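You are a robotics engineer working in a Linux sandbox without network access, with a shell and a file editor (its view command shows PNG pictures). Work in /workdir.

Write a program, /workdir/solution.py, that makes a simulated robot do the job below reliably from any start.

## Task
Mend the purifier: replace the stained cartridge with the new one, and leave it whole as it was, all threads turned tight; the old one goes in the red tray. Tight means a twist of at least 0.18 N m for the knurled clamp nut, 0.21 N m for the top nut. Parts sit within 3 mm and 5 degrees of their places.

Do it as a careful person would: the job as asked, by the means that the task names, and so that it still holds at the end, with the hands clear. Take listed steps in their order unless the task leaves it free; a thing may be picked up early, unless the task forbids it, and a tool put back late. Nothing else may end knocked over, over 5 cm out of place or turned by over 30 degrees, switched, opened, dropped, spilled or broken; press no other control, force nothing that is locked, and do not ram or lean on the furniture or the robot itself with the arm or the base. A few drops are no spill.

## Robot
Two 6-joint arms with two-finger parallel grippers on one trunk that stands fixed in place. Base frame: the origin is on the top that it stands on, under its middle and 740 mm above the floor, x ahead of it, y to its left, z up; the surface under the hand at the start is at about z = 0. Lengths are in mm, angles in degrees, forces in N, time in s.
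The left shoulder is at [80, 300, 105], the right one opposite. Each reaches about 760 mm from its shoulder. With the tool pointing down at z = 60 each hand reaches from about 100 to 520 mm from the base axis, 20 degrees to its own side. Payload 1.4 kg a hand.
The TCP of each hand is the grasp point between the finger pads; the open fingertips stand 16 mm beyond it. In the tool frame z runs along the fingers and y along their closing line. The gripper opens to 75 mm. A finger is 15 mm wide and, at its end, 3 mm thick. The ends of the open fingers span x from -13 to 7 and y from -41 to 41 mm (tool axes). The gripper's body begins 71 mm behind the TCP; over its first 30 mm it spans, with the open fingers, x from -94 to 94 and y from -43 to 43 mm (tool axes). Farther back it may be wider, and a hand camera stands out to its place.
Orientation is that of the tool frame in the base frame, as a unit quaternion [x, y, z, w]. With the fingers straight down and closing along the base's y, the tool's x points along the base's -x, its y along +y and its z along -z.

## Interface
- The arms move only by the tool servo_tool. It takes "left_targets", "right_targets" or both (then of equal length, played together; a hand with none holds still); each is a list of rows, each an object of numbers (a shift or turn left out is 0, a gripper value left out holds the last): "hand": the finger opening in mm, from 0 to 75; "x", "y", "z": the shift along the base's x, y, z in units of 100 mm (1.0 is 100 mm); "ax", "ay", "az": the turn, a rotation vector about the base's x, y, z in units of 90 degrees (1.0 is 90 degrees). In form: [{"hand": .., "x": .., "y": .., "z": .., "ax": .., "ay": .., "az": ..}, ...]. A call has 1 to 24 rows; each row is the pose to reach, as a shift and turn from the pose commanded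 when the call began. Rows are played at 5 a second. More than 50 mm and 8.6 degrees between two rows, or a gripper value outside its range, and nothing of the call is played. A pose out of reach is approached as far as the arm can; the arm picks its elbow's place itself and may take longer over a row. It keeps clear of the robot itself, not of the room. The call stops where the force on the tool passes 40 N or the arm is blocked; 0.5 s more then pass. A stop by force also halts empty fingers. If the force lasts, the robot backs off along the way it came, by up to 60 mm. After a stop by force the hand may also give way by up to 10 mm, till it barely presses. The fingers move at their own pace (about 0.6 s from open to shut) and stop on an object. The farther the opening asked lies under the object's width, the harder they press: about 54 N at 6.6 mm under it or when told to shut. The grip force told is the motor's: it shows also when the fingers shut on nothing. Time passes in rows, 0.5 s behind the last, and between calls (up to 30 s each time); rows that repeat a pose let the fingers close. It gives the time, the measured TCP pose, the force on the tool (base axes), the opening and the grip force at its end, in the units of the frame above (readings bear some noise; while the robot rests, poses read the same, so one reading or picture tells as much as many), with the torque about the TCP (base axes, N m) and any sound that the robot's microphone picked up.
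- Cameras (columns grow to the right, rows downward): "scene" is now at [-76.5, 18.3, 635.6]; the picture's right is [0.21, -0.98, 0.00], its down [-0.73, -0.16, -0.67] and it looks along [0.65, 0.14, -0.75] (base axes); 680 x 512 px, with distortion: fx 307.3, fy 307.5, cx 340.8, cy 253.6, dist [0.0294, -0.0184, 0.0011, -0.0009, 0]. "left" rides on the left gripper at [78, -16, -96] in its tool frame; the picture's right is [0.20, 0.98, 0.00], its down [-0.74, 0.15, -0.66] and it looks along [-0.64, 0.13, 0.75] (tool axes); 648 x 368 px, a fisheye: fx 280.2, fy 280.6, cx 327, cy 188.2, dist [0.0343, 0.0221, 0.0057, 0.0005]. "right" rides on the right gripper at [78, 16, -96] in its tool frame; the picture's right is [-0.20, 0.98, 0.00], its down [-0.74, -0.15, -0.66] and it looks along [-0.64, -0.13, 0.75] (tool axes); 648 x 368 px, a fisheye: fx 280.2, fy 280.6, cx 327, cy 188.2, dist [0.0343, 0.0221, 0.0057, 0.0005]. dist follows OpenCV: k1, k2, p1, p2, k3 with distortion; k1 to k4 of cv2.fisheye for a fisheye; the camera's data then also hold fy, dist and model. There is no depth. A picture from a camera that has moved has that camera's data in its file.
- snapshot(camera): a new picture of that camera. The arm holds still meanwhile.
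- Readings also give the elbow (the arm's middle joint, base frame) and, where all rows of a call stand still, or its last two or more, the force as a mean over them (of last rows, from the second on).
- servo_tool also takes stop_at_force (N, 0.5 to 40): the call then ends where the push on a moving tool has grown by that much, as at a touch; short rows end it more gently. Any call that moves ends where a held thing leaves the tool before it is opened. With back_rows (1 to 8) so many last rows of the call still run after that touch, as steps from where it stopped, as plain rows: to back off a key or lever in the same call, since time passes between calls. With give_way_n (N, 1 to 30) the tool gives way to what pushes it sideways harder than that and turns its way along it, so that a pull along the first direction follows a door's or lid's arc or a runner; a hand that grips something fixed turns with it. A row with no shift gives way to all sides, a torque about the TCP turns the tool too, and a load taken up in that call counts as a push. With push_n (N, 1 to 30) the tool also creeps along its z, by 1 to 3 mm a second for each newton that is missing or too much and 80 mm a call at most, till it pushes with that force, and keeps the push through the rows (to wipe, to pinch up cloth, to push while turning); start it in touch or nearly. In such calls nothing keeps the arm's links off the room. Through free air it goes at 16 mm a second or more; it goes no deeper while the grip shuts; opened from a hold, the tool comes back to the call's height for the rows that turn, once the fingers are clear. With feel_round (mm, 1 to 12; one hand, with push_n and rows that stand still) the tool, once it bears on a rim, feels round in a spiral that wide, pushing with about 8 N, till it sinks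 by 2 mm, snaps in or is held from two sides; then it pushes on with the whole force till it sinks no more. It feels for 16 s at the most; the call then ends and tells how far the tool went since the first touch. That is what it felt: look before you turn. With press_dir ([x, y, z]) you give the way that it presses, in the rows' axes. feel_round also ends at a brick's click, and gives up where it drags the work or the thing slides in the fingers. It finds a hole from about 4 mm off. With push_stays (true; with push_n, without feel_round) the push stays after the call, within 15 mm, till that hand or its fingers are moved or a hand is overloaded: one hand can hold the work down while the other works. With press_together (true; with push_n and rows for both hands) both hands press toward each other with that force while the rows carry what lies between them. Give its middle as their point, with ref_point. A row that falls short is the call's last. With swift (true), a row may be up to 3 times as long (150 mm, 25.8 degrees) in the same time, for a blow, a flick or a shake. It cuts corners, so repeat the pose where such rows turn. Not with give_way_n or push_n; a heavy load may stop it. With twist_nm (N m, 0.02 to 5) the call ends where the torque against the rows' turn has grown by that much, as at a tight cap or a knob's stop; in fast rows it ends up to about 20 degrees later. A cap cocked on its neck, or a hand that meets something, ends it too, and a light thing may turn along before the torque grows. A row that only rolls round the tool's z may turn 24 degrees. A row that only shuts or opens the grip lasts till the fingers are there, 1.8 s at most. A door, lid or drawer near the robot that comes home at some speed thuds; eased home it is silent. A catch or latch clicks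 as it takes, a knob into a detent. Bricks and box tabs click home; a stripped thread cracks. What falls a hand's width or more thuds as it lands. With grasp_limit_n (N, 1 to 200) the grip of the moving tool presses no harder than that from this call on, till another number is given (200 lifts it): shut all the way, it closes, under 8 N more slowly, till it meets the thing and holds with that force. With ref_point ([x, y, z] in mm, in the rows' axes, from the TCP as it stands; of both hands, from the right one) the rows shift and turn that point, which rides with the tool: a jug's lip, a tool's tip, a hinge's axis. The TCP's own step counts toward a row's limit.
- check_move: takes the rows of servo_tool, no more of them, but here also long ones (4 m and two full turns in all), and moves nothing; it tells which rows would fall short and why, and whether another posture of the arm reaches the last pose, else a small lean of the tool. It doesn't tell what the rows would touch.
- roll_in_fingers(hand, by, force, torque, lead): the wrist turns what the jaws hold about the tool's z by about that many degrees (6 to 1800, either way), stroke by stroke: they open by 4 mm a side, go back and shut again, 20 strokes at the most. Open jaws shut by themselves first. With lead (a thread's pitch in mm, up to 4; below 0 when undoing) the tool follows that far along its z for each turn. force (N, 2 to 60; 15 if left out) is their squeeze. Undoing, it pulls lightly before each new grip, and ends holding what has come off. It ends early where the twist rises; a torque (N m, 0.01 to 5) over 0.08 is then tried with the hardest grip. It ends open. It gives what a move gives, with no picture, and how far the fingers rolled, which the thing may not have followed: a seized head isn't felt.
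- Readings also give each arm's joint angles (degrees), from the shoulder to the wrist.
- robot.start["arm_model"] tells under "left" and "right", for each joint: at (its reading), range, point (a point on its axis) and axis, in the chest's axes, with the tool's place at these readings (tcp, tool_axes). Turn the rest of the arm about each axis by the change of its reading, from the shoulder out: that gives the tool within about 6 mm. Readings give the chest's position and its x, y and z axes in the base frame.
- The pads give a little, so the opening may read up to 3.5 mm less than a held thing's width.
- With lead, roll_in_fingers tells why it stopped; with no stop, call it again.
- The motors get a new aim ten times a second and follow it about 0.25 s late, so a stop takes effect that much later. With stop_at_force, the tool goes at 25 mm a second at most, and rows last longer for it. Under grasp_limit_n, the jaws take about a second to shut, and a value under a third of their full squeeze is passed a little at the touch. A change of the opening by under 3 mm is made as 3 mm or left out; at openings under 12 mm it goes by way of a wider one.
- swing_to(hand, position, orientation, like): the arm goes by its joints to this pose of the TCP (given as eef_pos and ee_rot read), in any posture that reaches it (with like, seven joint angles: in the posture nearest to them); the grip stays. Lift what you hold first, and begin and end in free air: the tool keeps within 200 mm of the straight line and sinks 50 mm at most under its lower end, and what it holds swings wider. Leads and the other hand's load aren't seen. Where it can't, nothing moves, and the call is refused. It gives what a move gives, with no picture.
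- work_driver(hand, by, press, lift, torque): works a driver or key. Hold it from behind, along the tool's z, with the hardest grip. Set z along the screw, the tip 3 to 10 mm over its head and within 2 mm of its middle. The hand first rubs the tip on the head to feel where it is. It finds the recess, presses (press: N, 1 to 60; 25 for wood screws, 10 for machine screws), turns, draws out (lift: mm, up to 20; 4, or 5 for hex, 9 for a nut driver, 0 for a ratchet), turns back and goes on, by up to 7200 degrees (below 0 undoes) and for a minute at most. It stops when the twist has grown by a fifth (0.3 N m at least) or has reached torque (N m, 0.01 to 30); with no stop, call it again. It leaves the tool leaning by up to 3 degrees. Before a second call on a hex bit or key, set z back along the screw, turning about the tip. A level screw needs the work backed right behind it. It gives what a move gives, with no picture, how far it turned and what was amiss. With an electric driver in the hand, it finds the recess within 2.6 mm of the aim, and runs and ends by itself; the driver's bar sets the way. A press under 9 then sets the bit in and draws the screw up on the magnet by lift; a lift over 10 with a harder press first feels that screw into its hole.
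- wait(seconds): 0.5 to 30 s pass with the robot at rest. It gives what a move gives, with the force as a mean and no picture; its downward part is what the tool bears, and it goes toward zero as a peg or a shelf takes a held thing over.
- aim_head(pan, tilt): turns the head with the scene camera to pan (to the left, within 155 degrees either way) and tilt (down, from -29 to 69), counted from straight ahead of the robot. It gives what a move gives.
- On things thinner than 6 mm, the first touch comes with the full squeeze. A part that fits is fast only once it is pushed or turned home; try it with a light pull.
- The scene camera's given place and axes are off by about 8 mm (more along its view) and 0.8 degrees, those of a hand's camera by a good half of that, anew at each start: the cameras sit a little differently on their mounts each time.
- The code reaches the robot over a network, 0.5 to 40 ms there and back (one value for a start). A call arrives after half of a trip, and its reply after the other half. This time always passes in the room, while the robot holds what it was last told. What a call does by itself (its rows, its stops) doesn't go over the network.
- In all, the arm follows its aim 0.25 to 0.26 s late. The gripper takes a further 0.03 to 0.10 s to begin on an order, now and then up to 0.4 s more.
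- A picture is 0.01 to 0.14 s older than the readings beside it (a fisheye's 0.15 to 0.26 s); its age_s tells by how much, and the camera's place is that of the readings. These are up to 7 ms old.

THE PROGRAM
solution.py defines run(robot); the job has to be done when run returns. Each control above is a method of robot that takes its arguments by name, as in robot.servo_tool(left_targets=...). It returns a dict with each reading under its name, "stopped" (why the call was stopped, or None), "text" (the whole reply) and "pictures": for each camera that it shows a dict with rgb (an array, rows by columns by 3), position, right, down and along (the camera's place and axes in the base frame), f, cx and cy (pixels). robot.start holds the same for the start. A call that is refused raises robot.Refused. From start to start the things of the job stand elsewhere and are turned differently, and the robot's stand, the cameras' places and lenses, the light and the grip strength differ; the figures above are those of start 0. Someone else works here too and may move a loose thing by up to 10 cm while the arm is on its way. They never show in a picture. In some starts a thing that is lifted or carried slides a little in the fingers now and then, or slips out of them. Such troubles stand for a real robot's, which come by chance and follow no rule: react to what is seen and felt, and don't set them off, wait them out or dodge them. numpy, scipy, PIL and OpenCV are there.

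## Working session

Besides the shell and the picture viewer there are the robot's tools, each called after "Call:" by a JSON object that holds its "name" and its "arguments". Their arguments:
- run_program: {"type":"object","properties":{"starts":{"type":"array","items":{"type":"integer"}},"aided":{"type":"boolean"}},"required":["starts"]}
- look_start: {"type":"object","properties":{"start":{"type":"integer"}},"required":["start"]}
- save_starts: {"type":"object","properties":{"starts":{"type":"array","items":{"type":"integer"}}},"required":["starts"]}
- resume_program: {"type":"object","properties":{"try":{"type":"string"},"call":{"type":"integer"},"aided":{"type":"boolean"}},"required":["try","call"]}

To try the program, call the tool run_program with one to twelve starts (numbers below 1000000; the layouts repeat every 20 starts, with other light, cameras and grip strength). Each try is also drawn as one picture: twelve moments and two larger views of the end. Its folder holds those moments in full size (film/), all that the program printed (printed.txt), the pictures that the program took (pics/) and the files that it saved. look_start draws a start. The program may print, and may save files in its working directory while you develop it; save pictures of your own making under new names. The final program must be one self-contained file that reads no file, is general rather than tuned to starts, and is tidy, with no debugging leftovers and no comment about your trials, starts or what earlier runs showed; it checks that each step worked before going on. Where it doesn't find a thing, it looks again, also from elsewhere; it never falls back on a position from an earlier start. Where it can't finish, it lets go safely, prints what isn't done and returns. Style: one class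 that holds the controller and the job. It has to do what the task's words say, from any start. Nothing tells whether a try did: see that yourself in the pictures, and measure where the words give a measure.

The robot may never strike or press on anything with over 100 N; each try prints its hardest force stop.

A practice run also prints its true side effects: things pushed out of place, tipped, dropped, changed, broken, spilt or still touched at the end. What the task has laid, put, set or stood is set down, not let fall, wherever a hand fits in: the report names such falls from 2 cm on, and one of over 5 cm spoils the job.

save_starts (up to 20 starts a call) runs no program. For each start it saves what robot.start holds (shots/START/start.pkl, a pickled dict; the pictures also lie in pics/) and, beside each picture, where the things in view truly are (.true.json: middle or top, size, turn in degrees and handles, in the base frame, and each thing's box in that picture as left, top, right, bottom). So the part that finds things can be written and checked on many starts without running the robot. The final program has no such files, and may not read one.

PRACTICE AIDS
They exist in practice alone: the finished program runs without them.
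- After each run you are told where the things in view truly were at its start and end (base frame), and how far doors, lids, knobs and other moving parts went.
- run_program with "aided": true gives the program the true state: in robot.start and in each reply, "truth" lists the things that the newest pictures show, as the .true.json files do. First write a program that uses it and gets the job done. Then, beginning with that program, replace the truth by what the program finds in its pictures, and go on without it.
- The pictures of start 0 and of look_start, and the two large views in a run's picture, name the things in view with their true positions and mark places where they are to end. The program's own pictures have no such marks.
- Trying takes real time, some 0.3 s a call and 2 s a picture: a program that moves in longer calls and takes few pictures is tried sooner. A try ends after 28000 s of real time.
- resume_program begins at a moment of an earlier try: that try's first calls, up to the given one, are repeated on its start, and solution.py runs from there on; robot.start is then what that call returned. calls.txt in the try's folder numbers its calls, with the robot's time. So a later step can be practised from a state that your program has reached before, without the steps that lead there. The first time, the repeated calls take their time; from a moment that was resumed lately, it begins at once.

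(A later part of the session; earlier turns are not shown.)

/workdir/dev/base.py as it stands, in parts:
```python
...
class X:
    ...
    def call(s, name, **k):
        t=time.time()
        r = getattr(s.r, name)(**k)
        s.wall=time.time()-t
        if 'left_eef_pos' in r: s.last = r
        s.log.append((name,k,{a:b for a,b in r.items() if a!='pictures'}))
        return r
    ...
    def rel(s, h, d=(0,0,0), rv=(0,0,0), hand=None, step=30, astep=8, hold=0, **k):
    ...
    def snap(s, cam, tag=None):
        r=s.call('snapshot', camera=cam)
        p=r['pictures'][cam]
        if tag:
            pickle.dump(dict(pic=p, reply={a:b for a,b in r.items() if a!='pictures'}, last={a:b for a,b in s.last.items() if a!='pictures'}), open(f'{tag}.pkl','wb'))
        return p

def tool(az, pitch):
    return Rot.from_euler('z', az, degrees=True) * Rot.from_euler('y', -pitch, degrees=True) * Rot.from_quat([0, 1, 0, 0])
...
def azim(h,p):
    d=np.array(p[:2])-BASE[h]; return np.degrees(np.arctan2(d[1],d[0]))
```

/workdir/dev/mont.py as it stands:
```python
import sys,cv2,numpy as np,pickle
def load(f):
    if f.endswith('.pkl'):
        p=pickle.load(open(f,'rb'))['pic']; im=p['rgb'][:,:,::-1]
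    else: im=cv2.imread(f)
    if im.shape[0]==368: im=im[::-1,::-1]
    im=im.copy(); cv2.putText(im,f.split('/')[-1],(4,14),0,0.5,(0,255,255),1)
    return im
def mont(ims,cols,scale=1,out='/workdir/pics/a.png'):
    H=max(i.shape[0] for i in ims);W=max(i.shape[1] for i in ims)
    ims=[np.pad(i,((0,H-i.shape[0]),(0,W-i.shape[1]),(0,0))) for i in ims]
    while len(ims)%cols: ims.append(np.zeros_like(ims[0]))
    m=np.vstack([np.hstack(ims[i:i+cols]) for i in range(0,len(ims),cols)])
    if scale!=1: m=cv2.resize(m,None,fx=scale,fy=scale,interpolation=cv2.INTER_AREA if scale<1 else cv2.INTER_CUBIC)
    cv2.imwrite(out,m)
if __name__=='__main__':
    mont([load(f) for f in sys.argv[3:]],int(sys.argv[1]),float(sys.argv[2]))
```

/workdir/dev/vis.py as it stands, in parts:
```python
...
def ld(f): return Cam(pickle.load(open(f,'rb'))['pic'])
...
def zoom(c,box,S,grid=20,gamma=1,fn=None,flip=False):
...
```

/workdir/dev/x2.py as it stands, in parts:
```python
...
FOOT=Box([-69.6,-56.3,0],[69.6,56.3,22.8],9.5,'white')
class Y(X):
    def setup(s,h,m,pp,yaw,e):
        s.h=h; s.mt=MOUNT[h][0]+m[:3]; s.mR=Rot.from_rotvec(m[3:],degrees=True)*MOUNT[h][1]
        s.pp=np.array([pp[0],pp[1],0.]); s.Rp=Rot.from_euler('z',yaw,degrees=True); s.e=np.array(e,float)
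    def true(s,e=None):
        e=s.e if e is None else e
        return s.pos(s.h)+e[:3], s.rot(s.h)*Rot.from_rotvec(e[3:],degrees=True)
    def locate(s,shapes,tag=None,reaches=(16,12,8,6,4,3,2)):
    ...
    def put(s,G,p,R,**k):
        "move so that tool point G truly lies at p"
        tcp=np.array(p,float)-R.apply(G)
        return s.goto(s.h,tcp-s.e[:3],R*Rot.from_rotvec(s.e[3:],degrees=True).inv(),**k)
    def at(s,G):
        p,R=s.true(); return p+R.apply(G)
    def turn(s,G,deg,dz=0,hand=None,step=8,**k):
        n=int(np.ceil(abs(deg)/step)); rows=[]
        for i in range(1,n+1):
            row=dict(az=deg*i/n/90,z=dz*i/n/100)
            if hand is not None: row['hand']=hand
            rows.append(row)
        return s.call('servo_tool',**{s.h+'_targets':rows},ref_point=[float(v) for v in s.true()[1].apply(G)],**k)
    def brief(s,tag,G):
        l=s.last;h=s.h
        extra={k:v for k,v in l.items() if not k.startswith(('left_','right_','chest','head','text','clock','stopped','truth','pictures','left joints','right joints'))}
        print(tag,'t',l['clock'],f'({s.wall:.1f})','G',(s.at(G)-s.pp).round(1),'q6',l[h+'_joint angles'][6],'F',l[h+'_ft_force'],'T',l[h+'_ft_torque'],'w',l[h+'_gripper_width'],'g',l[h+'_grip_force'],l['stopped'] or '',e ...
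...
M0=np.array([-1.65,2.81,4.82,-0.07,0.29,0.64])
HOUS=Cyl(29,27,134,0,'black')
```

Call:
{"name": "resume_program", "arguments": {"try": "006_start0", "call": 52, "aided": true}}

```text
start 0: the program ran to its end; ended at 286 s after 135 calls; force stops 0; side effects: none; picture: runs/007_start0/film.png
truly, at the start (base frame, mm): purifier foot middle [288.0, 121.0, 72.0], turned -60.0 degrees; new cartridge middle [345.0, 313.0, 43.0], turned 16.0 degrees; purifier housing middle [282.0, 131.0, 79.0], turned -60.0 degrees; top nut middle [282.0, 131.0, 143.0], turned -60.0 degrees; scrap top [306.0, -109.0, 4.0], turned -112.0 degrees; spare board middle [310.0, 340.0, 10.0], turned -90.0 degrees; purifier leaflet middle [584.0, 268.0, 133.0], turned -92.0 degrees; red tray middle [306.0, -109.0, 15.0], turned -112.0 degrees
truly, at the end (base frame, mm): purifier foot middle [288.0, 121.0, 72.0], turned -60.0 degrees; new cartridge middle [345.0, 313.0, 43.0], turned 16.0 degrees; purifier housing middle [282.0, 131.0, 79.0], turned -60.0 degrees; top nut middle [292.0, 153.0, 143.0], turned -178.0 degrees; scrap top [306.0, -109.0, 4.0], turned -112.0 degrees; red tray middle [306.0, -109.0, 15.0], turned -112.0 degrees; spare board middle [310.0, 340.0, 10.0], turned -90.0 degrees; purifier leaflet middle [584.0, 268.0, 133.0], turned -92.0 degrees
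 w 30.5 g 54.1  
pull t 217.5 (3.1) G [  3.6  -1.1 160.6] q6 81.5 F [0.1, 0.6, -0.1] T [-0.02, 0.01, -0.03] w 30.5 g 54.1  
back t 221.3 (3.6) G [  1.2  -0.8 155.6] q6 -75.5 F [-2.4, 1.5, -1.3] T [0.0, -0.02, 0.01] w 44.5 g 0.0  
turn t 224.6 (6.5) G [  4.8  -1.6 158.7] q6 81.9 F [0.3, 2.0, -0.7] T [-0.1, 0.03, -0.1] w 30.2 g 53.7  
pull t 225.7 (3.7) G [  4.8  -1.4 159. ] q6 81.9 F [-0.9, 2.3, -3.5] T [-0.19, -0.15, -0.01] w 30.2 g 54.6  
back t 229.5 (2.8) G [  2.2   0.3 155.7] q6 -75.4 F [1.6, -1.6, 0.6] T [0.04, 0.01, 0.09] w 44.2 g 0.0  
turn t 235.0 (16.6) G [  4.9  -2.  157. ] q6 81.5 F [0.7, 1.4, 0.3] T [-0.49, -0.19, -0.01] w 30.5 g 53.9  
pull t 236.1 (4.2) G [  4.9  -2.3 157.5] q6 81.5 F [-0.2, 2.1, -3.7] T [-0.36, -0.24, -0.02] w 30.5 g 53.8  
back t 240.1 (2.4) G [  2.    0.4 155.9] q6 -75.7 F [-3.3, 1.0, -1.6] T [0.02, 0.0, 0.03] w 43.5 g 0.1  
turn t 243.3 (5.9) G [  5.2  -0.9 157.4] q6 81.7 F [-2.3, 2.8, 0.5] T [-0.48, -0.34, -0.05] w 30.8 g 54.0  
pull t 244.4 (3.6) G [  5.   -2.3 158. ] q6 81.8 F [-1.2, 1.6, -3.8] T [-0.29, -0.29, -0.01] w 30.8 g 54.1  
back t 248.2 (2.5) G [  1.8   0.2 156.4] q6 -75.6 F [-1.5, 1.1, -2.1] T [0.0, -0.02, 0.06] w 43.8 g 0.1  
turn t 253.7 (11.4) G [  5.2  -2.9 158.2] q6 82.1 F [-0.2, 2.4, 0.5] T [-0.47, -0.28, -0.06] w 31.0 g 55.1  
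pull t 254.8 (2.5) G [  5.3  -3.5 159.2] q6 82.3 F [-1.0, 1.9, -2.8] T [-0.33, -0.31, -0.02] w 30.8 g 54.0  
back t 258.6 (2.0) G [  1.4   0.7 157.7] q6 -75.5 F [-0.7, -0.5, 0.3] T [0.06, -0.01, -0.01] w 43.8 g 0.0  
turn t 261.8 (5.6) G [  4.1  -2.2 159.1] q6 81.9 F [-0.1, 0.9, 0.3] T [0.03, 0.0, -0.02] w 30.8 g 54.1  
pull t 263.0 (3.1) G [  3.7  -1.4 163. ] q6 81.8 F [-0.7, 0.6, -0.3] T [-0.06, -0.02, 0.04] w 30.8 g 54.3  
back t 266.8 (2.6) G [  1.   -0.4 157.6] q6 -75.4 F [-2.4, 1.2, -0.5] T [0.02, 0.03, 0.05] w 43.8 g 0.0  
turn t 272.2 (11.1) G [  5.3  -1.2 158.7] q6 81.8 F [-0.1, 1.2, -0.1] T [-0.04, -0.04, 0.0] w 30.5 g 54.0  
pull t 273.3 (2.3) G [  3.    0.  163.2] q6 81.8 F [-0.1, 0.9, -0.6] T [-0.01, -0.02, -0.03] w 30.5 g 53.9  
back t 277.1 (3.1) G [  1.2  -0.3 157.7] q6 -75.6 F [-0.9, -0.5, -0.7] T [0.04, -0.03, 0.0] w 43.5 g 0.0  
turn t 280.8 (4.9) G [  1.5  -0.1 158. ] q6 81.7 F [-1.3, 1.4, -1.5] T [0.0, 0.04, -0.04] w 0.0 g 40.5  
pull t 281.9 (2.0) G [  2.1   0.1 163.6] q6 81.6 F [-0.1, -0.3, 0.0] T [0.02, -0.02, -0.01] w 0.0 g 39.8  
1.4492731094360352
pull t 283.1 (1.2) G [  1.8   0.7 176.1] q6 81.6 F [-0.6, 0.2, -0.9] T [-0.05, -0.04, 0.0] w 0.0 g 40.7
```

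```bash
cd /workdir; cat runs/007*/printed.txt | cut -c1-220 | head -12
```

```text
back t 78.9 (1.7) G [  1.    0.7 149.8] q6 -75.2 F [-2.0, 0.2, -1.2] T [-0.02, -0.02, 0.04] w 43.5 g 0.1  
turn t 84.9 (12.2) G [  3.9  -1.8 150.8] q6 81.6 F [-0.8, 2.3, -0.5] T [-0.43, -0.29, -0.05] w 30.5 g 54.1  
pull t 86.0 (3.4) G [  3.8  -1.6 151.2] q6 81.7 F [-1.6, 2.9, -4.0] T [-0.43, -0.32, -0.05] w 30.5 g 53.8  
back t 89.8 (2.1) G [  0.8   1.  150. ] q6 -75.6 F [0.8, -0.5, -0.8] T [0.01, 0.04, 0.06] w 44.5 g 0.1  
turn t 93.1 (6.2) G [  4.1  -2.2 151.3] q6 82.1 F [0.1, 3.5, -0.1] T [-0.52, -0.2, -0.04] w 30.5 g 53.9  
pull t 94.2 (3.5) G [  4.4  -2.8 152.2] q6 82.2 F [0.1, 1.6, -0.8] T [-0.4, -0.33, -0.02] w 30.5 g 54.0  
back t 98.0 (2.2) G [  0.5   0.7 150.4] q6 -75.4 F [-1.2, 0.0, -1.6] T [-0.01, -0.04, 0.04] w 44.5 g 0.1  
turn t 103.4 (14.8) G [  4.5  -2.  151.8] q6 82.5 F [-1.8, 3.8, 0.0] T [-0.55, -0.26, -0.04] w 31.0 g 53.3  
pull t 104.6 (4.1) G [  5.   -2.6 152.6] q6 82.5 F [-0.8, 1.5, -3.3] T [-0.37, -0.3, 0.01] w 31.0 g 54.8  
back t 108.2 (3.2) G [  0.8  -1.1 150.8] q6 -75.4 F [1.3, -1.3, 1.0] T [-0.02, 0.02, 0.02] w 44.0 g 0.0  
turn t 111.5 (7.0) G [  4.7  -1.4 152.1] q6 81.9 F [-1.8, 1.4, 0.6] T [-0.26, -0.18, 0.02] w 30.5 g 54.6  
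pull t 112.6 (3.6) G [  4.6  -1.5 152.9] q6 81.9 F [-0.1, 2.6, -5.6] T [-0.33, -0.35, -0.03] w 30.5 g 53.8  
```

```bash
cd /workdir; grep pull runs/007*/printed.txt | cut -c1-130
```

```text
pull t 86.0 (3.4) G [  3.8  -1.6 151.2] q6 81.7 F [-1.6, 2.9, -4.0] T [-0.43, -0.32, -0.05] w 30.5 g 53.8  
pull t 94.2 (3.5) G [  4.4  -2.8 152.2] q6 82.2 F [0.1, 1.6, -0.8] T [-0.4, -0.33, -0.02] w 30.5 g 54.0  
pull t 104.6 (4.1) G [  5.   -2.6 152.6] q6 82.5 F [-0.8, 1.5, -3.3] T [-0.37, -0.3, 0.01] w 31.0 g 54.8  
pull t 112.6 (3.6) G [  4.6  -1.5 152.9] q6 81.9 F [-0.1, 2.6, -5.6] T [-0.33, -0.35, -0.03] w 30.5 g 53.8  
pull t 123.5 (4.7) G [  4.1  -1.8 152.5] q6 81.6 F [-1.3, 2.3, -5.8] T [-0.39, -0.34, 0.0] w 30.5 g 54.4  
pull t 131.7 (4.3) G [  4.8  -2.6 154. ] q6 82.0 F [-1.5, 1.2, -3.9] T [-0.35, -0.3, -0.01] w 31.0 g 53.8  
pull t 142.0 (3.6) G [  4.6  -1.6 153.7] q6 82.0 F [0.9, 3.0, -6.0] T [-0.46, -0.21, -0.03] w 30.5 g 53.8  
pull t 150.2 (4.2) G [  5.1  -2.4 154.4] q6 82.1 F [-0.9, 1.6, -3.5] T [-0.38, -0.28, 0.02] w 30.5 g 54.4  
pull t 160.8 (3.6) G [  4.6  -3.1 154.9] q6 82.0 F [-0.5, 1.9, -2.7] T [-0.38, -0.33, -0.04] w 30.8 g 54.0  
pull t 168.8 (3.0) G [  2.6  -0.3 158.8] q6 81.6 F [0.0, 0.3, -1.0] T [-0.06, -0.02, -0.01] w 30.5 g 54.0  
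pull t 179.7 (4.1) G [  4.4  -1.8 157.2] q6 82.1 F [-0.3, 1.8, -4.3] T [-0.43, -0.27, -0.07] w 30.5 g 53.9  
pull t 188.0 (4.0) G [  4.7  -2.  155.7] q6 81.8 F [0.3, 1.2, -5.1] T [-0.36, -0.23, -0.04] w 30.5 g 53.6  
pull t 198.3 (4.1) G [  5.2  -2.9 156.4] q6 81.9 F [-0.1, 2.5, -1.3] T [-0.47, -0.24, -0.02] w 30.8 g 54.2  
pull t 207.0 (4.3) G [  4.   -2.  156.7] q6 81.9 F [-0.9, 2.4, -1.6] T [-0.35, -0.31, -0.02] w 30.5 g 53.8  
pull t 217.5 (3.1) G [  3.6  -1.1 160.6] q6 81.5 F [0.1, 0.6, -0.1] T [-0.02, 0.01, -0.03] w 30.5 g 54.1  
pull t 225.7 (3.7) G [  4.8  -1.4 159. ] q6 81.9 F [-0.9, 2.3, -3.5] T [-0.19, -0.15, -0.01] w 30.2 g 54.6  
pull t 236.1 (4.2) G [  4.9  -2.3 157.5] q6 81.5 F [-0.2, 2.1, -3.7] T [-0.36, -0.24, -0.02] w 30.5 g 53.8  
pull t 244.4 (3.6) G [  5.   -2.3 158. ] q6 81.8 F [-1.2, 1.6, -3.8] T [-0.29, -0.29, -0.01] w 30.8 g 54.1  
pull t 254.8 (2.5) G [  5.3  -3.5 159.2] q6 82.3 F [-1.0, 1.9, -2.8] T [-0.33, -0.31, -0.02] w 30.8 g 54.0  
pull t 263.0 (3.1) G [  3.7  -1.4 163. ] q6 81.8 F [-0.7, 0.6, -0.3] T [-0.06, -0.02, 0.04] w 30.8 g 54.3  
pull t 273.3 (2.3) G [  3.    0.  163.2] q6 81.8 F [-0.1, 0.9, -0.6] T [-0.01, -0.02, -0.03] w 30.5 g 53.9  
pull t 281.9 (2.0) G [  2.1   0.1 163.6] q6 81.6 F [-0.1, -0.3, 0.0] T [0.02, -0.02, -0.01] w 0.0 g 39.8  
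pull t 283.1 (1.2) G [  1.8   0.7 176.1] q6 81.6 F [-0.6, 0.2, -0.9] T [-0.05, -0.04, 0.0] w 0.0 g 40.7  
```

```bash
cd /workdir; grep -E " 16[0-9]\.. s" runs/007*/calls.txt; cat > dev/e6.py <<'EOF'
def run(robot):
    x=Y(robot); h='left'
    x.setup(h,M0,(282,131),-60,[-2,1,-1.5,1.2,1,2.45]); c=x.pp
    az=azim(h,c)
    x.rel(h,[0,0,14],hold=1); x.brief('up',G)
    x.locate([HOUS,FOOT],'c0'); x.brief('up',G)
    x.turn(G,-75,step=20,swift=True); x.locate([HOUS,FOOT],'c1'); x.brief('up',G)
    p=np.array([300,440,0.])
    x.put(G,[300,330,190],tool(azim(h,[300,330]),20))
    x.put(G,p+[0,0,40],tool(azim(h,p),20),hold=1); x.brief('over',G); x.snap(h,'c2')
    r=x.rel(h,[0,0,-35],step=5,stop_at_force=3); x.brief('down',G); print(r['text'])
    x.rel(h,hand=50,hold=1); x.snap(h,'c3'); x.rel(h,[0,0,40]); x.snap(h,'c4')
    x.put(G,[300,330,190],tool(azim(h,[300,330]),25),hand=75)
    x.put(G,c+[0,0,165],tool(az,25),hold=1); x.locate([HOUS,FOOT],'c5')
    x.put(G,c+[0,0,110],tool(az,25),hold=1); x.locate([HOUS,FOOT],'c6');x.put(G,c+[0,0,110],tool(az,25),hold=1); x.brief('at',G)
    x.rel(h,hand=0,hold=1,grasp_limit_n=30); x.brief('shut',G); x.snap(h,'c7')
    for d in (10,10,30,40,40):
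        x.rel(h,[0,0,d],step=10,hold=1); x.brief('lift',G); x.snap(h,f'd{int(x.last["clock"])}')
    p=np.array([200,470,0.])
    x.put(G,[280,330,240],tool(azim(h,[280,330]),25))
    x.put(G,p+[0,0,115],tool(azim(h,p),25),hold=1); x.brief('over',G); x.snap(h,'c8')
    r=x.rel(h,[0,0,-40],step=5,stop_at_force=3); x.brief('down',G)
    x.rel(h,hand=75,hold=1); x.snap(h,'c9'); x.rel(h,[0,0,70]); x.snap(h,'c10')
    x.put(G,[280,330,200],tool(azim(h,[280,330]),25))
    x.put(G,c+[0,0,170],tool(az,20),hold=1); x.locate([FOOT],'f0',(6,4,3,2))
    x.put(G,c+[0,0,135],tool(az,20),hold=1); x.locate([FOOT],'f1',(6,4,3,2))
    u=np.array([np.cos(np.radians(az)),np.sin(np.radians(az)),0])
    x.put(G,c+[0,0,100]-40*u,tool(az,30),hold=1); x.locate([FOOT],'f2',(6,4,3,2))
    r=x.call('snapshot',camera='scene')
    for t in r['truth']: print(t)
EOF
cat dev/base.py dev/vis.py dev/x2.py dev/e6.py > solution.py
```

```text
104 160.8 s servo_tool
105 161.6 s servo_tool
106 162.3 s servo_tool
107 164.4 s servo_tool
108 165.6 s servo_tool
109 167.7 s servo_tool
110 168.8 s servo_tool
111 169.6 s servo_tool
```

Call:
{"name": "resume_program", "arguments": {"try": "007_start0", "call": 110, "aided": true}}

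```text
start 0: the program ran to its end; ended at 209 s after 46 calls; force stops 0; side effects: none; picture: runs/008_start0/film.png
truly, at the start (base frame, mm): purifier foot middle [288.0, 121.0, 72.0], turned -60.0 degrees; new cartridge middle [345.0, 313.0, 43.0], turned 16.0 degrees; purifier housing middle [282.0, 131.0, 79.0], turned -60.0 degrees; top nut middle [282.0, 131.0, 143.0], turned -60.0 degrees; scrap top [306.0, -109.0, 4.0], turned -112.0 degrees; spare board middle [310.0, 340.0, 10.0], turned -90.0 degrees; purifier leaflet middle [584.0, 268.0, 133.0], turned -92.0 degrees; red tray middle [306.0, -109.0, 15.0], turned -112.0 degrees
truly, at the end (base frame, mm): purifier foot middle [288.0, 121.0, 72.0], turned -60.0 degrees; new cartridge middle [345.0, 313.0, 43.0], turned 16.0 degrees; pressure disc middle [282.0, 131.0, 100.0], turned -60.0 degrees; purifier housing middle [204.0, 461.0, 55.0], turned 27.0 degrees; knurled clamp nut middle [282.0, 131.0, 113.0], turned -60.0 degrees; top nut middle [302.0, 430.0, 9.0], turned 2.0 degrees; stained cartridge middle [282.0, 131.0, 59.0], turned -60.0 degrees; scrap top [306.0, -109.0, 4.0], turned -112.0 degrees; spare board middle [310.0, 340.0, 10.0], turned -90.0 degrees; red tray middle [306.0, -109.0, 15.0], turned -112.0 degrees; purifier leaflet middle [584.0, 268.0, 133.0], turned -92.0 degrees
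9) G [ -2.    1.6 115.9] q6 3.7 F [-0.1, 0.2, -0.8] T [-0.01, -0.01, -0.03] w 57.0 g 26.1  
lift t 189.5 (2.6) G [ -1.8   2.  126.3] q6 3.7 F [-0.4, 1.4, -1.6] T [-0.05, 0.01, 0.01] w 57.0 g 26.3  
lift t 190.9 (3.0) G [ -1.8   1.1 157. ] q6 3.8 F [0.7, 0.1, -1.2] T [-0.04, -0.04, 0.0] w 57.0 g 26.0  
lift t 192.4 (2.9) G [ -1.6   0.9 195.9] q6 3.8 F [-0.3, 0.7, -2.7] T [-0.03, -0.01, 0.02] w 57.0 g 26.7  
lift t 194.0 (3.2) G [ -0.9   0.7 236.6] q6 3.8 F [-0.3, 1.1, -1.8] T [0.01, -0.01, -0.01] w 57.0 g 25.8  
over t 198.1 (4.9) G [-83.5 337.6 116.7] q6 3.1 F [1.0, 0.7, -1.2] T [-0.02, -0.02, 0.0] w 57.0 g 26.7  
down t 200.2 (3.7) G [-81.9 338.9  85.8] q6 3.3 F [-0.4, -0.2, -0.1] T [0.02, 0.03, -0.01] w 57.0 g 26.4 stopped in row 8 (left hand): the force on the tool changed by as much as was asked; the commanded pose now lies on the row's line, as far along as the tool got 
  e [ 0.29  2.77 -2.23  0.81  1.17  2.9 ]
  e [ 0.33  3.38 -2.51  0.82  1.2   2.67]
  e [-0.66  3.04 -3.76  0.46  1.31  3.04]
{'name': 'purifier foot', 'centre': [288.0, 121.0, 72.0], 'size': [160.0, 110.0, 144.0], 'yaw': -60.0, 'tilt': 0, 'foot_top_z': [0.0, 144.0]}
{'name': 'new cartridge', 'centre': [345.0, 313.0, 43.0], 'size': [42.0, 42.0, 70.0], 'yaw': 16.0, 'tilt': 0, 'foot_top_z': [8.0, 78.0]}
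{'name': 'pressure disc', 'centre': [282.0, 131.0, 100.0], 'size': [40.0, 40.0, 12.0], 'yaw': -60.0, 'tilt': 0, 'foot_top_z': [94.0, 106.0]}
{'name': 'purifier housing', 'centre': [204.0, 461.0, 55.0], 'size': [58.0, 58.0, 110.0], 'yaw': 27.0, 'tilt': 0, 'foot_top_z': [0.0, 110.0]}
{'name': 'knurled clamp nut', 'centre': [282.0, 131.0, 113.0], 'size': [26.0, 26.0, 14.0], 'yaw': -60.0, 'tilt': 0, 'foot_top_z': [106.0, 120.0]}
{'name': 'top nut', 'centre': [302.0, 430.0, 9.0], 'size': [32.0, 32.0, 18.0], 'yaw': 2.0, 'tilt': 0, 'foot_top_z': [0.0, 18.0]}
{'name': 'stained cartridge', 'centre': [282.0, 131.0, 59.0], 'size': [42.0, 42.0, 70.0], 'yaw': -60.0, 'tilt': 0, 'foot_top_z': [24.0, 94.0]}
{'name': 'scrap', 'top': [306.0, -109.0, 4.0], 'size': [124.0, 104.0], 'yaw': -112.0}
{'name': 'spare board', 'centre': [310.0, 340.0, 10.0], 'size': [90.0, 90.0, 20.0], 'yaw': -90.0, 'tilt': 0, 'foot_top_z': [0.0, 20.0]}
{'name': 'red tray', 'centre': [306.0, -109.0, 15.0], 'size': [130.0, 110.0, 30.0], 'yaw': -112.0, 'tilt': 0, 'foot_top_z': [0.0, 30.0]}
{'name': 'purifier leaflet', 'centre': [584.0, 268.0, 133.0], 'size': [420.0, 193.0, 265.0], 'yaw': -92.0, 'tilt': 0, 'foot_top_z': [0.0, 265.0]}
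```

```bash
cd /workdir; cd runs/008*; head -c 2500 printed.txt | grep -v "^right\|^chest"; python3 /workdir/dev/mont.py 3 0.85 c0.pkl c1.pkl c2.pkl c4.pkl c7.pkl $(ls d*.pkl | tail -1) f0.pkl f1.pkl f2.pkl
```

```text
up t 169.8 (1.5) G [ -1.8   1.9 173.2] q6 81.6 F [-1.2, 0.9, -1.4] T [-0.01, -0.01, 0.01] w 30.5 g 54.2  
  e [-3.48  2.95 -1.58 -0.75  1.37  2.97]
up t 169.8 (0.8) G [ -3.4   4.  173.1] q6 81.6 F [-1.2, 0.9, -1.4] T [-0.01, -0.01, 0.01] w 30.5 g 54.2  
  e [-1.25  2.62 -3.11  0.08  1.15  1.19]
up t 171.2 (0.9) G [ -1.6   2.6 171.2] q6 3.2 F [0.7, -1.1, -0.4] T [0.01, 0.01, 0.0] w 30.5 g 54.4  
over t 175.5 (4.3) G [ 19.4 307.3  41.9] q6 1.7 F [0.2, 0.1, 0.0] T [-0.05, 0.04, 0.02] w 30.5 g 54.1  
down t 177.6 (4.3) G [ 19.1 306.6  13. ] q6 1.8 F [-0.3, 0.5, 0.3] T [-0.05, 0.04, 0.0] w 30.5 g 53.9 stopped in row 7 (left hand): the force on the tool changed by as much as was asked; the commanded pose now lies on the row's line, as far along as the tool got 
clock: 177.6
left_eef_pos: [299.0, 433.1, 22.2]
left_ee_rot: [-0.263, 0.947, 0.046, 0.18]
left_ft_force: [-0.3, 0.5, 0.3]
left_ft_torque: [-0.05, 0.04, 0.0]
left_gripper_width: 30.5
left_grip_force: 53.9
left_joint angles: [-29.3, -4.8, 0.0, 133.4, 29.9, 90.2, 1.8]
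left_elbow: [57.9, 299.1, 368.0]
left joints allow a turn about the tool's z of: [130.0, -120.0]
head pan, tilt: [12.4, 48.3]
stopped in row 7 (left hand): the force on the tool changed by as much as was asked; the commanded pose now lies on the row's line, as far along as the tool got
  e [-0.16  3.17 -2.91  0.77  1.2   2.59]
  e [ 0.08  2.56 -3.5   0.87  1.21  3.04]
at t 185.9 (1.6) G [ -0.7   0.3 109. ] q6 3.3 F [1.2, -0.2, -0.3] T [0.03, 0.0, -0.02] w 74.5 g 0.1  
shut t 187.6 (4.0) G [ -0.6  -0.1 108.9] q6 3.7 F [0.3, -0.5, 0.2] T [0.03, -0.01, 0.01] w 57.0 g 26.5  
lift t 188.6 (2.9) G [ -2.    1.6 115.9] q6 3.7 F [-0.1, 0.2, -0.8] T [-0.01, -0.01, -0.03] w 57.0 g 26.1  
lift t 189.5 (2.6) G [ -1.8   2.  126.3] q6 3.7 F [-0.4, 1.4, -1.6] T [-0.05, 0.01, 0.01] w 57.0 g 26.3  
lift t 190.9 (3.0) G [ -1.8   1.1 157. ] q6 3.8 F [0.7, 0.1, -1.2] T [-0.04, -0.04, 0.0] w 57.0 g 26.0  
lift t 192.4 (2.9) G [ -1.6   0.9 195.9] q6 3.8 F [-0.3, 0.7, -2.7] T [-0.03, -0.01, 0.02] w 57.0 g 26.7  
lift t 194.0 (3.2) G [ -0.9   0.7 236.6] q6 3.8 F [-0.3, 1.1, -1.8] T [
```

View /workdir/pics/a.png

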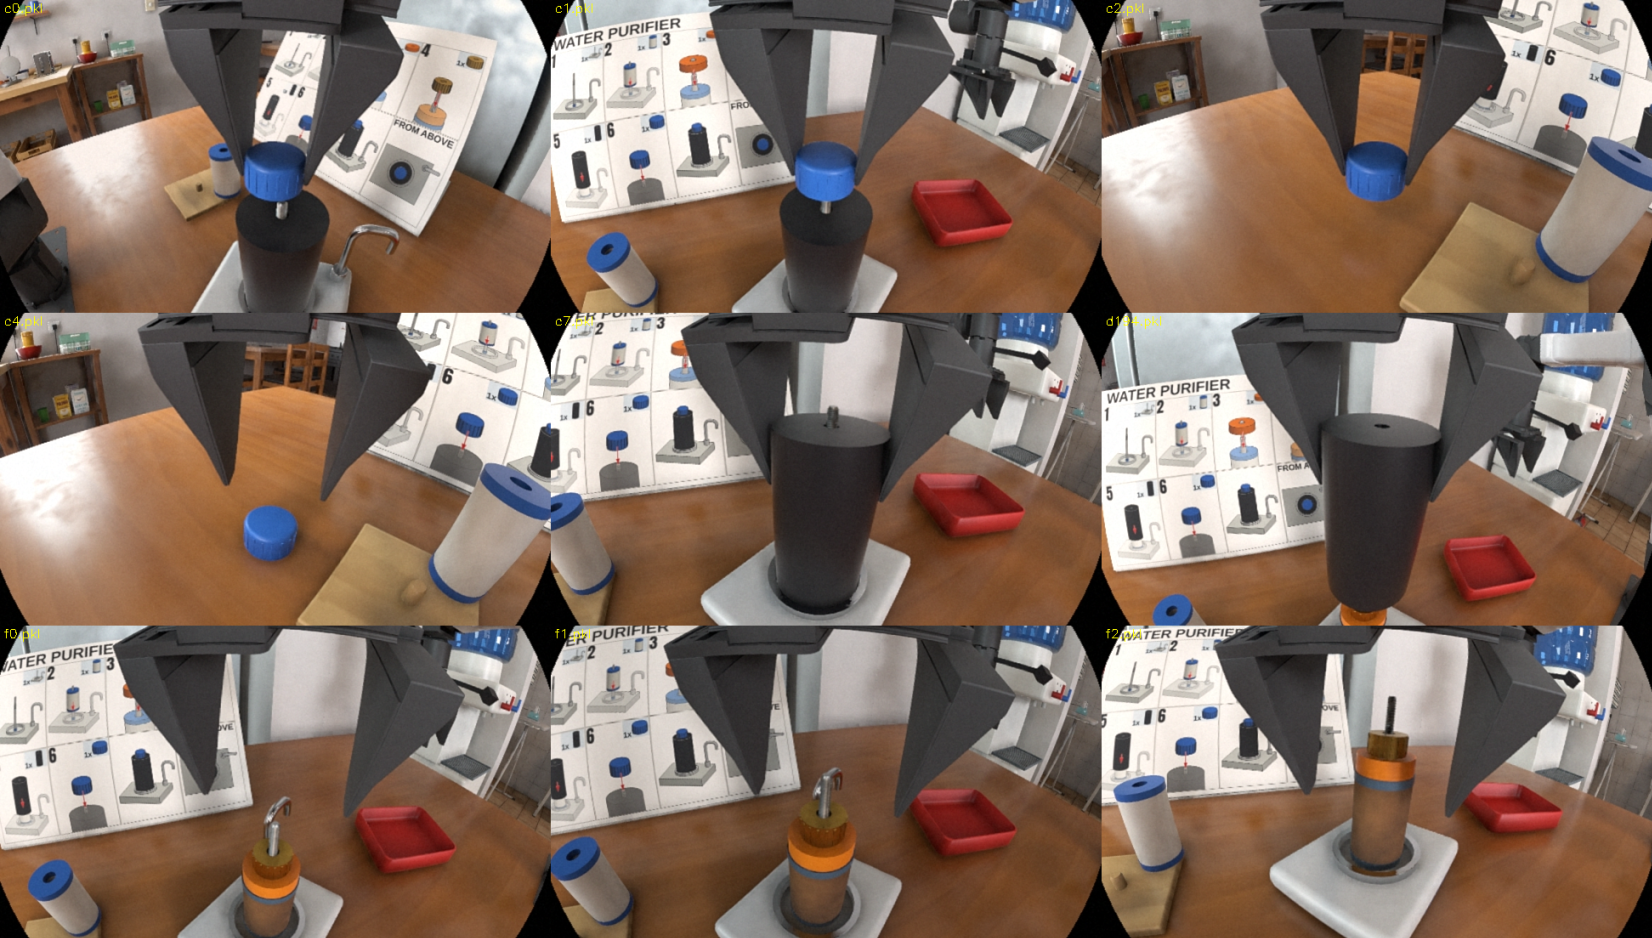

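```bash
cd /workdir/dev; python3 -c "
from vis import *
from mont import mont
r='../runs/008_start0/'
ims=[zoom(ld(r+'f1.pkl'),(260,0,390,220),4,flip=True),zoom(ld(r+'f2.pkl'),(240,70,370,290),4,flip=True),zoom(ld(r+'c1.pkl'),(260,30,390,250),4,flip=True)]
mont(ims,3,1)
"
```

```text
(no output)
```

View /workdir/pics/a.png

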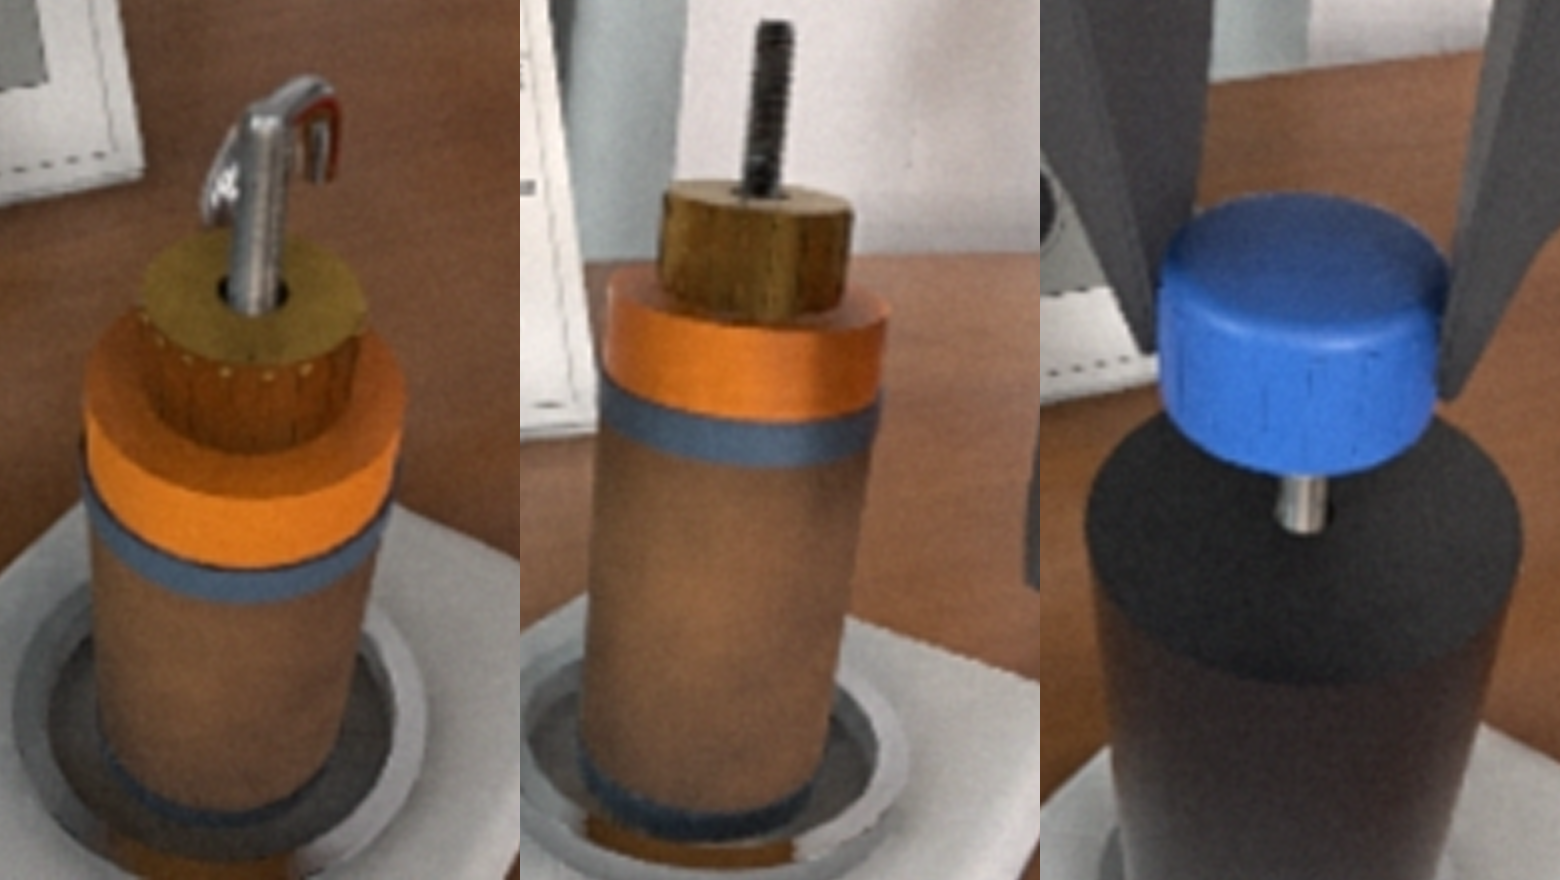

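```bash
cd /workdir; tail -1 runs/008*/calls.txt; cat >> dev/x2.py <<'EOF'
def stroke(x,G,back,fwd,dz,wopen,pull=0,pre=0,step=25):
    rows=[]
    def add(a,z,**k): rows.append(dict(az=a/90,z=z/100,**k))
    if pre: add(0,pre)
    if back:
        add(0,pre,hand=wopen)
        n=int(np.ceil(abs(back)/step))
        for i in range(1,n+1): add(back*i/n,pre)
        add(back,pre)
    add(back,pre,hand=0)
    n=int(np.ceil(abs(fwd)/step))
    for i in range(1,n+1): add(back+fwd*i/n,pre+dz*i/n)
    if pull: add(back+fwd,pre+dz+pull); add(back+fwd,pre+dz+pull)
    return x.call('servo_tool',**{x.h+'_targets':rows},ref_point=[float(v) for v in x.true()[1].apply(G)],swift=True)
def yaw(x): 
    z=x.true()[1].apply([0,1,0]); return np.degrees(np.arctan2(-z[0],z[1]))
EOF
cat > dev/e7.py <<'EOF'
def run(robot):
    x=Y(robot); h='left'
    x.setup(h,M0,(282,131),-60,[0,3,-3,.8,1.2,2.8]); c=x.pp
    az=azim(h,c)
    x.put(G,c+[0,0,140],tool(az,20),hold=1,hand=45); 
    x.put(G,c+[0,0,118.5],tool(az,20),hold=1); x.locate([FOOT],'g0',(6,4,3,2)); x.put(G,c+[0,0,118.5],tool(az,20),hold=1)
    x.rel(h,hand=0,grasp_limit_n=200); x.brief('shut',G)
    for d in [2]*6+[-4]*3+[-2]*6:
        x.call('servo_tool',left_targets=[dict(az=d/90)]*3,ref_point=list(x.true()[1].apply(G))); print(d,round(yaw(x),1),x.last['left_ft_torque'],x.last['left_joint angles'][6],x.last['stopped'] or '')
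    x.turn(G,92,0.3,step=23,swift=True); x.brief('turn',G)
    pre=0
    for k in range(22):
        stroke(x,G,-160,160,0.55,38,pull=6,pre=pre); pre=-6; x.brief(f'stroke{k}',G)
        if x.at(G)[2]>118.5+.55*(k+1)+3.6:
            x.rel(h,[0,0,6],hold=1); x.brief('more',G); pre=-12
            if x.at(G)[2]>118.5+.55*(k+1)+8: break
    x.snap(h,'g1')
    x.turn(G,-80,step=20,swift=True); x.locate([FOOT],'g2',(6,4,3,2))
    x.put(G,c+[0,0,165],tool(az,20),hold=1,step=10); x.locate([FOOT],'g3',(6,4,3,2))
EOF
cat dev/base.py dev/vis.py dev/x2.py dev/e7.py > solution.py
```

```text
156 208.9 s snapshot
```

Call:
{"name": "resume_program", "arguments": {"try": "008_start0", "call": 156, "aided": true}}

```text
start 0: the program ran to its end; ended at 304 s after 41 calls; force stops 0; side effects: wf nut is still touched; picture: runs/009_start0/film.png
truly, at the start (base frame, mm): purifier foot middle [288.0, 121.0, 72.0], turned -60.0 degrees; new cartridge middle [345.0, 313.0, 43.0], turned 16.0 degrees; purifier housing middle [282.0, 131.0, 79.0], turned -60.0 degrees; top nut middle [282.0, 131.0, 143.0], turned -60.0 degrees; scrap top [306.0, -109.0, 4.0], turned -112.0 degrees; spare board middle [310.0, 340.0, 10.0], turned -90.0 degrees; purifier leaflet middle [584.0, 268.0, 133.0], turned -92.0 degrees; red tray middle [306.0, -109.0, 15.0], turned -112.0 degrees
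truly, at the end (base frame, mm): purifier foot middle [288.0, 121.0, 72.0], turned -60.0 degrees; new cartridge middle [345.0, 313.0, 43.0], turned 16.0 degrees; pressure disc middle [282.0, 131.0, 100.0], turned -59.0 degrees; purifier housing middle [204.0, 461.0, 55.0], turned 27.0 degrees; knurled clamp nut middle [277.0, 135.0, 160.0], turned -14.0 degrees; top nut middle [302.0, 430.0, 9.0], turned 2.0 degrees; stained cartridge middle [282.0, 130.0, 59.0], turned -60.0 degrees; scrap top [306.0, -109.0, 4.0], turned -112.0 degrees; red tray middle [306.0, -109.0, 15.0], turned -112.0 degrees; spare board middle [310.0, 340.0, 10.0], turned -90.0 degrees; purifier leaflet middle [584.0, 268.0, 133.0], turned -92.0 degrees
.04  1.17  2.88]
shut t 212.9 (2.0) G [  0.1  -0.  118.4] q6 3.4 F [-0.8, 1.0, 0.1] T [0.0, 0.03, 0.02] w 23.2 g 54.7  
2 -36.9 [0.07, 0.08, -0.19] 3.9 
2 -35.3 [0.01, 0.01, -0.27] 5.5 
2 -32.8 [-0.03, 0.07, -0.24] 8.1 
2 -30.9 [0.11, 0.16, -0.17] 10.1 
2 -28.6 [0.16, -0.08, -0.13] 12.2 
2 -26.7 [0.16, 0.19, -0.13] 14.3 
-4 -28.2 [-0.19, 0.08, 0.05] 12.7 
-4 -31.5 [-0.15, 0.07, 0.18] 9.3 
-4 -35.5 [0.04, -0.09, 0.24] 5.1 
-2 -37.0 [0.06, -0.04, 0.28] 3.5 
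-2 -38.8 [0.11, 0.0, 0.31] 1.7 
-2 -40.8 [-0.24, -0.06, 0.21] -0.1 
-2 -42.2 [-0.09, 0.15, 0.4] -1.5 
-2 -43.7 [-0.06, 0.02, 0.52] -3.1 
-2 -45.9 [-0.01, 0.03, 0.44] -5.4 
turn t 231.1 (4.0) G [  2.7   0.2 118.1] q6 88.0 F [0.2, 2.9, 0.5] T [-0.33, 0.04, -0.06] w 23.2 g 53.9  
stroke0 t 235.9 (10.6) G [  5.1   1.4 120.7] q6 88.6 F [-0.3, 2.9, -3.2] T [-0.3, -0.33, 0.01] w 24.8 g 54.2  
stroke1 t 240.8 (12.2) G [  4.6   1.8 121.4] q6 88.7 F [-0.7, 2.8, -3.7] T [-0.34, -0.34, 0.01] w 23.0 g 53.5  
stroke2 t 245.7 (11.2) G [  4.8   1.4 121.1] q6 88.4 F [-0.5, 2.9, -3.5] T [-0.28, -0.4, -0.03] w 24.8 g 54.3  
stroke3 t 250.7 (10.9) G [  5.    2.1 121.8] q6 88.3 F [-2.0, 3.6, -5.6] T [-0.34, -0.32, -0.01] w 23.0 g 53.4  
stroke4 t 255.6 (10.3) G [  4.5   1.4 122.8] q6 88.5 F [0.1, 4.0, -2.4] T [-0.39, -0.32, -0.05] w 24.8 g 54.0  
stroke5 t 260.5 (11.3) G [  4.7   2.  121.9] q6 88.5 F [-0.4, 3.7, -3.4] T [-0.35, -0.28, 0.02] w 23.2 g 54.1  
stroke6 t 265.4 (12.7) G [  4.9   1.3 124.2] q6 88.2 F [-0.6, 2.0, -4.6] T [-0.22, -0.46, 0.02] w 24.8 g 53.6  
stroke7 t 270.4 (10.9) G [  5.1   2.2 124.2] q6 88.7 F [0.3, 2.6, -4.0] T [-0.35, -0.24, 0.02] w 23.0 g 53.5  
stroke8 t 275.3 (10.2) G [  4.5   1.1 124.2] q6 88.4 F [-0.5, 2.4, -1.7] T [-0.31, -0.36, -0.03] w 24.8 g 53.8  
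stroke9 t 280.2 (12.6) G [  4.9   2.  124.3] q6 88.2 F [-0.1, 3.2, -3.9] T [-0.3, -0.25, -0.02] w 23.0 g 54.1  
stroke10 t 285.2 (11.9) G [  4.4   1.  126.6] q6 88.2 F [0.2, 1.8, -4.2] T [-0.36, -0.27, -0.03] w 24.8 g 54.0  
stroke11 t 290.1 (11.0) G [  4.8   2.1 125.3] q6 88.3 F [0.0, 3.0, -4.0] T [-0.31, -0.32, -0.03] w 23.0 g 54.1  
stroke12 t 295.0 (11.5) G [  4.1   1.4 126.7] q6 88.5 F [-0.4, 3.8, -3.3] T [-0.36, -0.25, -0.01] w 24.8 g 53.8  
stroke13 t 299.9 (13.8) G [  3.5   1.  130.9] q6 88.1 F [-0.6, 1.4, -1.1] T [0.01, -0.04, 0.0] w 23.2 g 53.8  
more t 300.9 (3.6) G [  3.4   1.3 136.3] q6 88.1 F [-0.4, 1.2, -0.8] T [0.02, -0.03, 0.01] w 23.2 g 54.2  
  e [ 0.18  4.04 -3.36  0.81  1.15  1.62]
  e [ 0.82  3.45 -1.88  0.95  1.33  2.8 ]
```

```bash
cd /workdir; cd runs/009*; head -24 printed.txt | cut -c1-150
```

```text
  e [ 0.07  2.48 -2.66  1.04  1.17  2.88]
shut t 212.9 (2.0) G [  0.1  -0.  118.4] q6 3.4 F [-0.8, 1.0, 0.1] T [0.0, 0.03, 0.02] w 23.2 g 54.7  
2 -36.9 [0.07, 0.08, -0.19] 3.9 
2 -35.3 [0.01, 0.01, -0.27] 5.5 
2 -32.8 [-0.03, 0.07, -0.24] 8.1 
2 -30.9 [0.11, 0.16, -0.17] 10.1 
2 -28.6 [0.16, -0.08, -0.13] 12.2 
2 -26.7 [0.16, 0.19, -0.13] 14.3 
-4 -28.2 [-0.19, 0.08, 0.05] 12.7 
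-4 -31.5 [-0.15, 0.07, 0.18] 9.3 
-4 -35.5 [0.04, -0.09, 0.24] 5.1 
-2 -37.0 [0.06, -0.04, 0.28] 3.5 
-2 -38.8 [0.11, 0.0, 0.31] 1.7 
-2 -40.8 [-0.24, -0.06, 0.21] -0.1 
-2 -42.2 [-0.09, 0.15, 0.4] -1.5 
-2 -43.7 [-0.06, 0.02, 0.52] -3.1 
-2 -45.9 [-0.01, 0.03, 0.44] -5.4 
turn t 231.1 (4.0) G [  2.7   0.2 118.1] q6 88.0 F [0.2, 2.9, 0.5] T [-0.33, 0.04, -0.06] w 23.2 g 53.9  
stroke0 t 235.9 (10.6) G [  5.1   1.4 120.7] q6 88.6 F [-0.3, 2.9, -3.2] T [-0.3, -0.33, 0.01] w 24.8 g 54.2  
stroke1 t 240.8 (12.2) G [  4.6   1.8 121.4] q6 88.7 F [-0.7, 2.8, -3.7] T [-0.34, -0.34, 0.01] w 23.0 g 53.5  
stroke2 t 245.7 (11.2) G [  4.8   1.4 121.1] q6 88.4 F [-0.5, 2.9, -3.5] T [-0.28, -0.4, -0.03] w 24.8 g 54.3  
stroke3 t 250.7 (10.9) G [  5.    2.1 121.8] q6 88.3 F [-2.0, 3.6, -5.6] T [-0.34, -0.32, -0.01] w 23.0 g 53.4  
stroke4 t 255.6 (10.3) G [  4.5   1.4 122.8] q6 88.5 F [0.1, 4.0, -2.4] T [-0.39, -0.32, -0.05] w 24.8 g 54.0  
stroke5 t 260.5 (11.3) G [  4.7   2.  121.9] q6 88.5 F [-0.4, 3.7, -3.4] T [-0.35, -0.28, 0.02] w 23.2 g 54.1  
```

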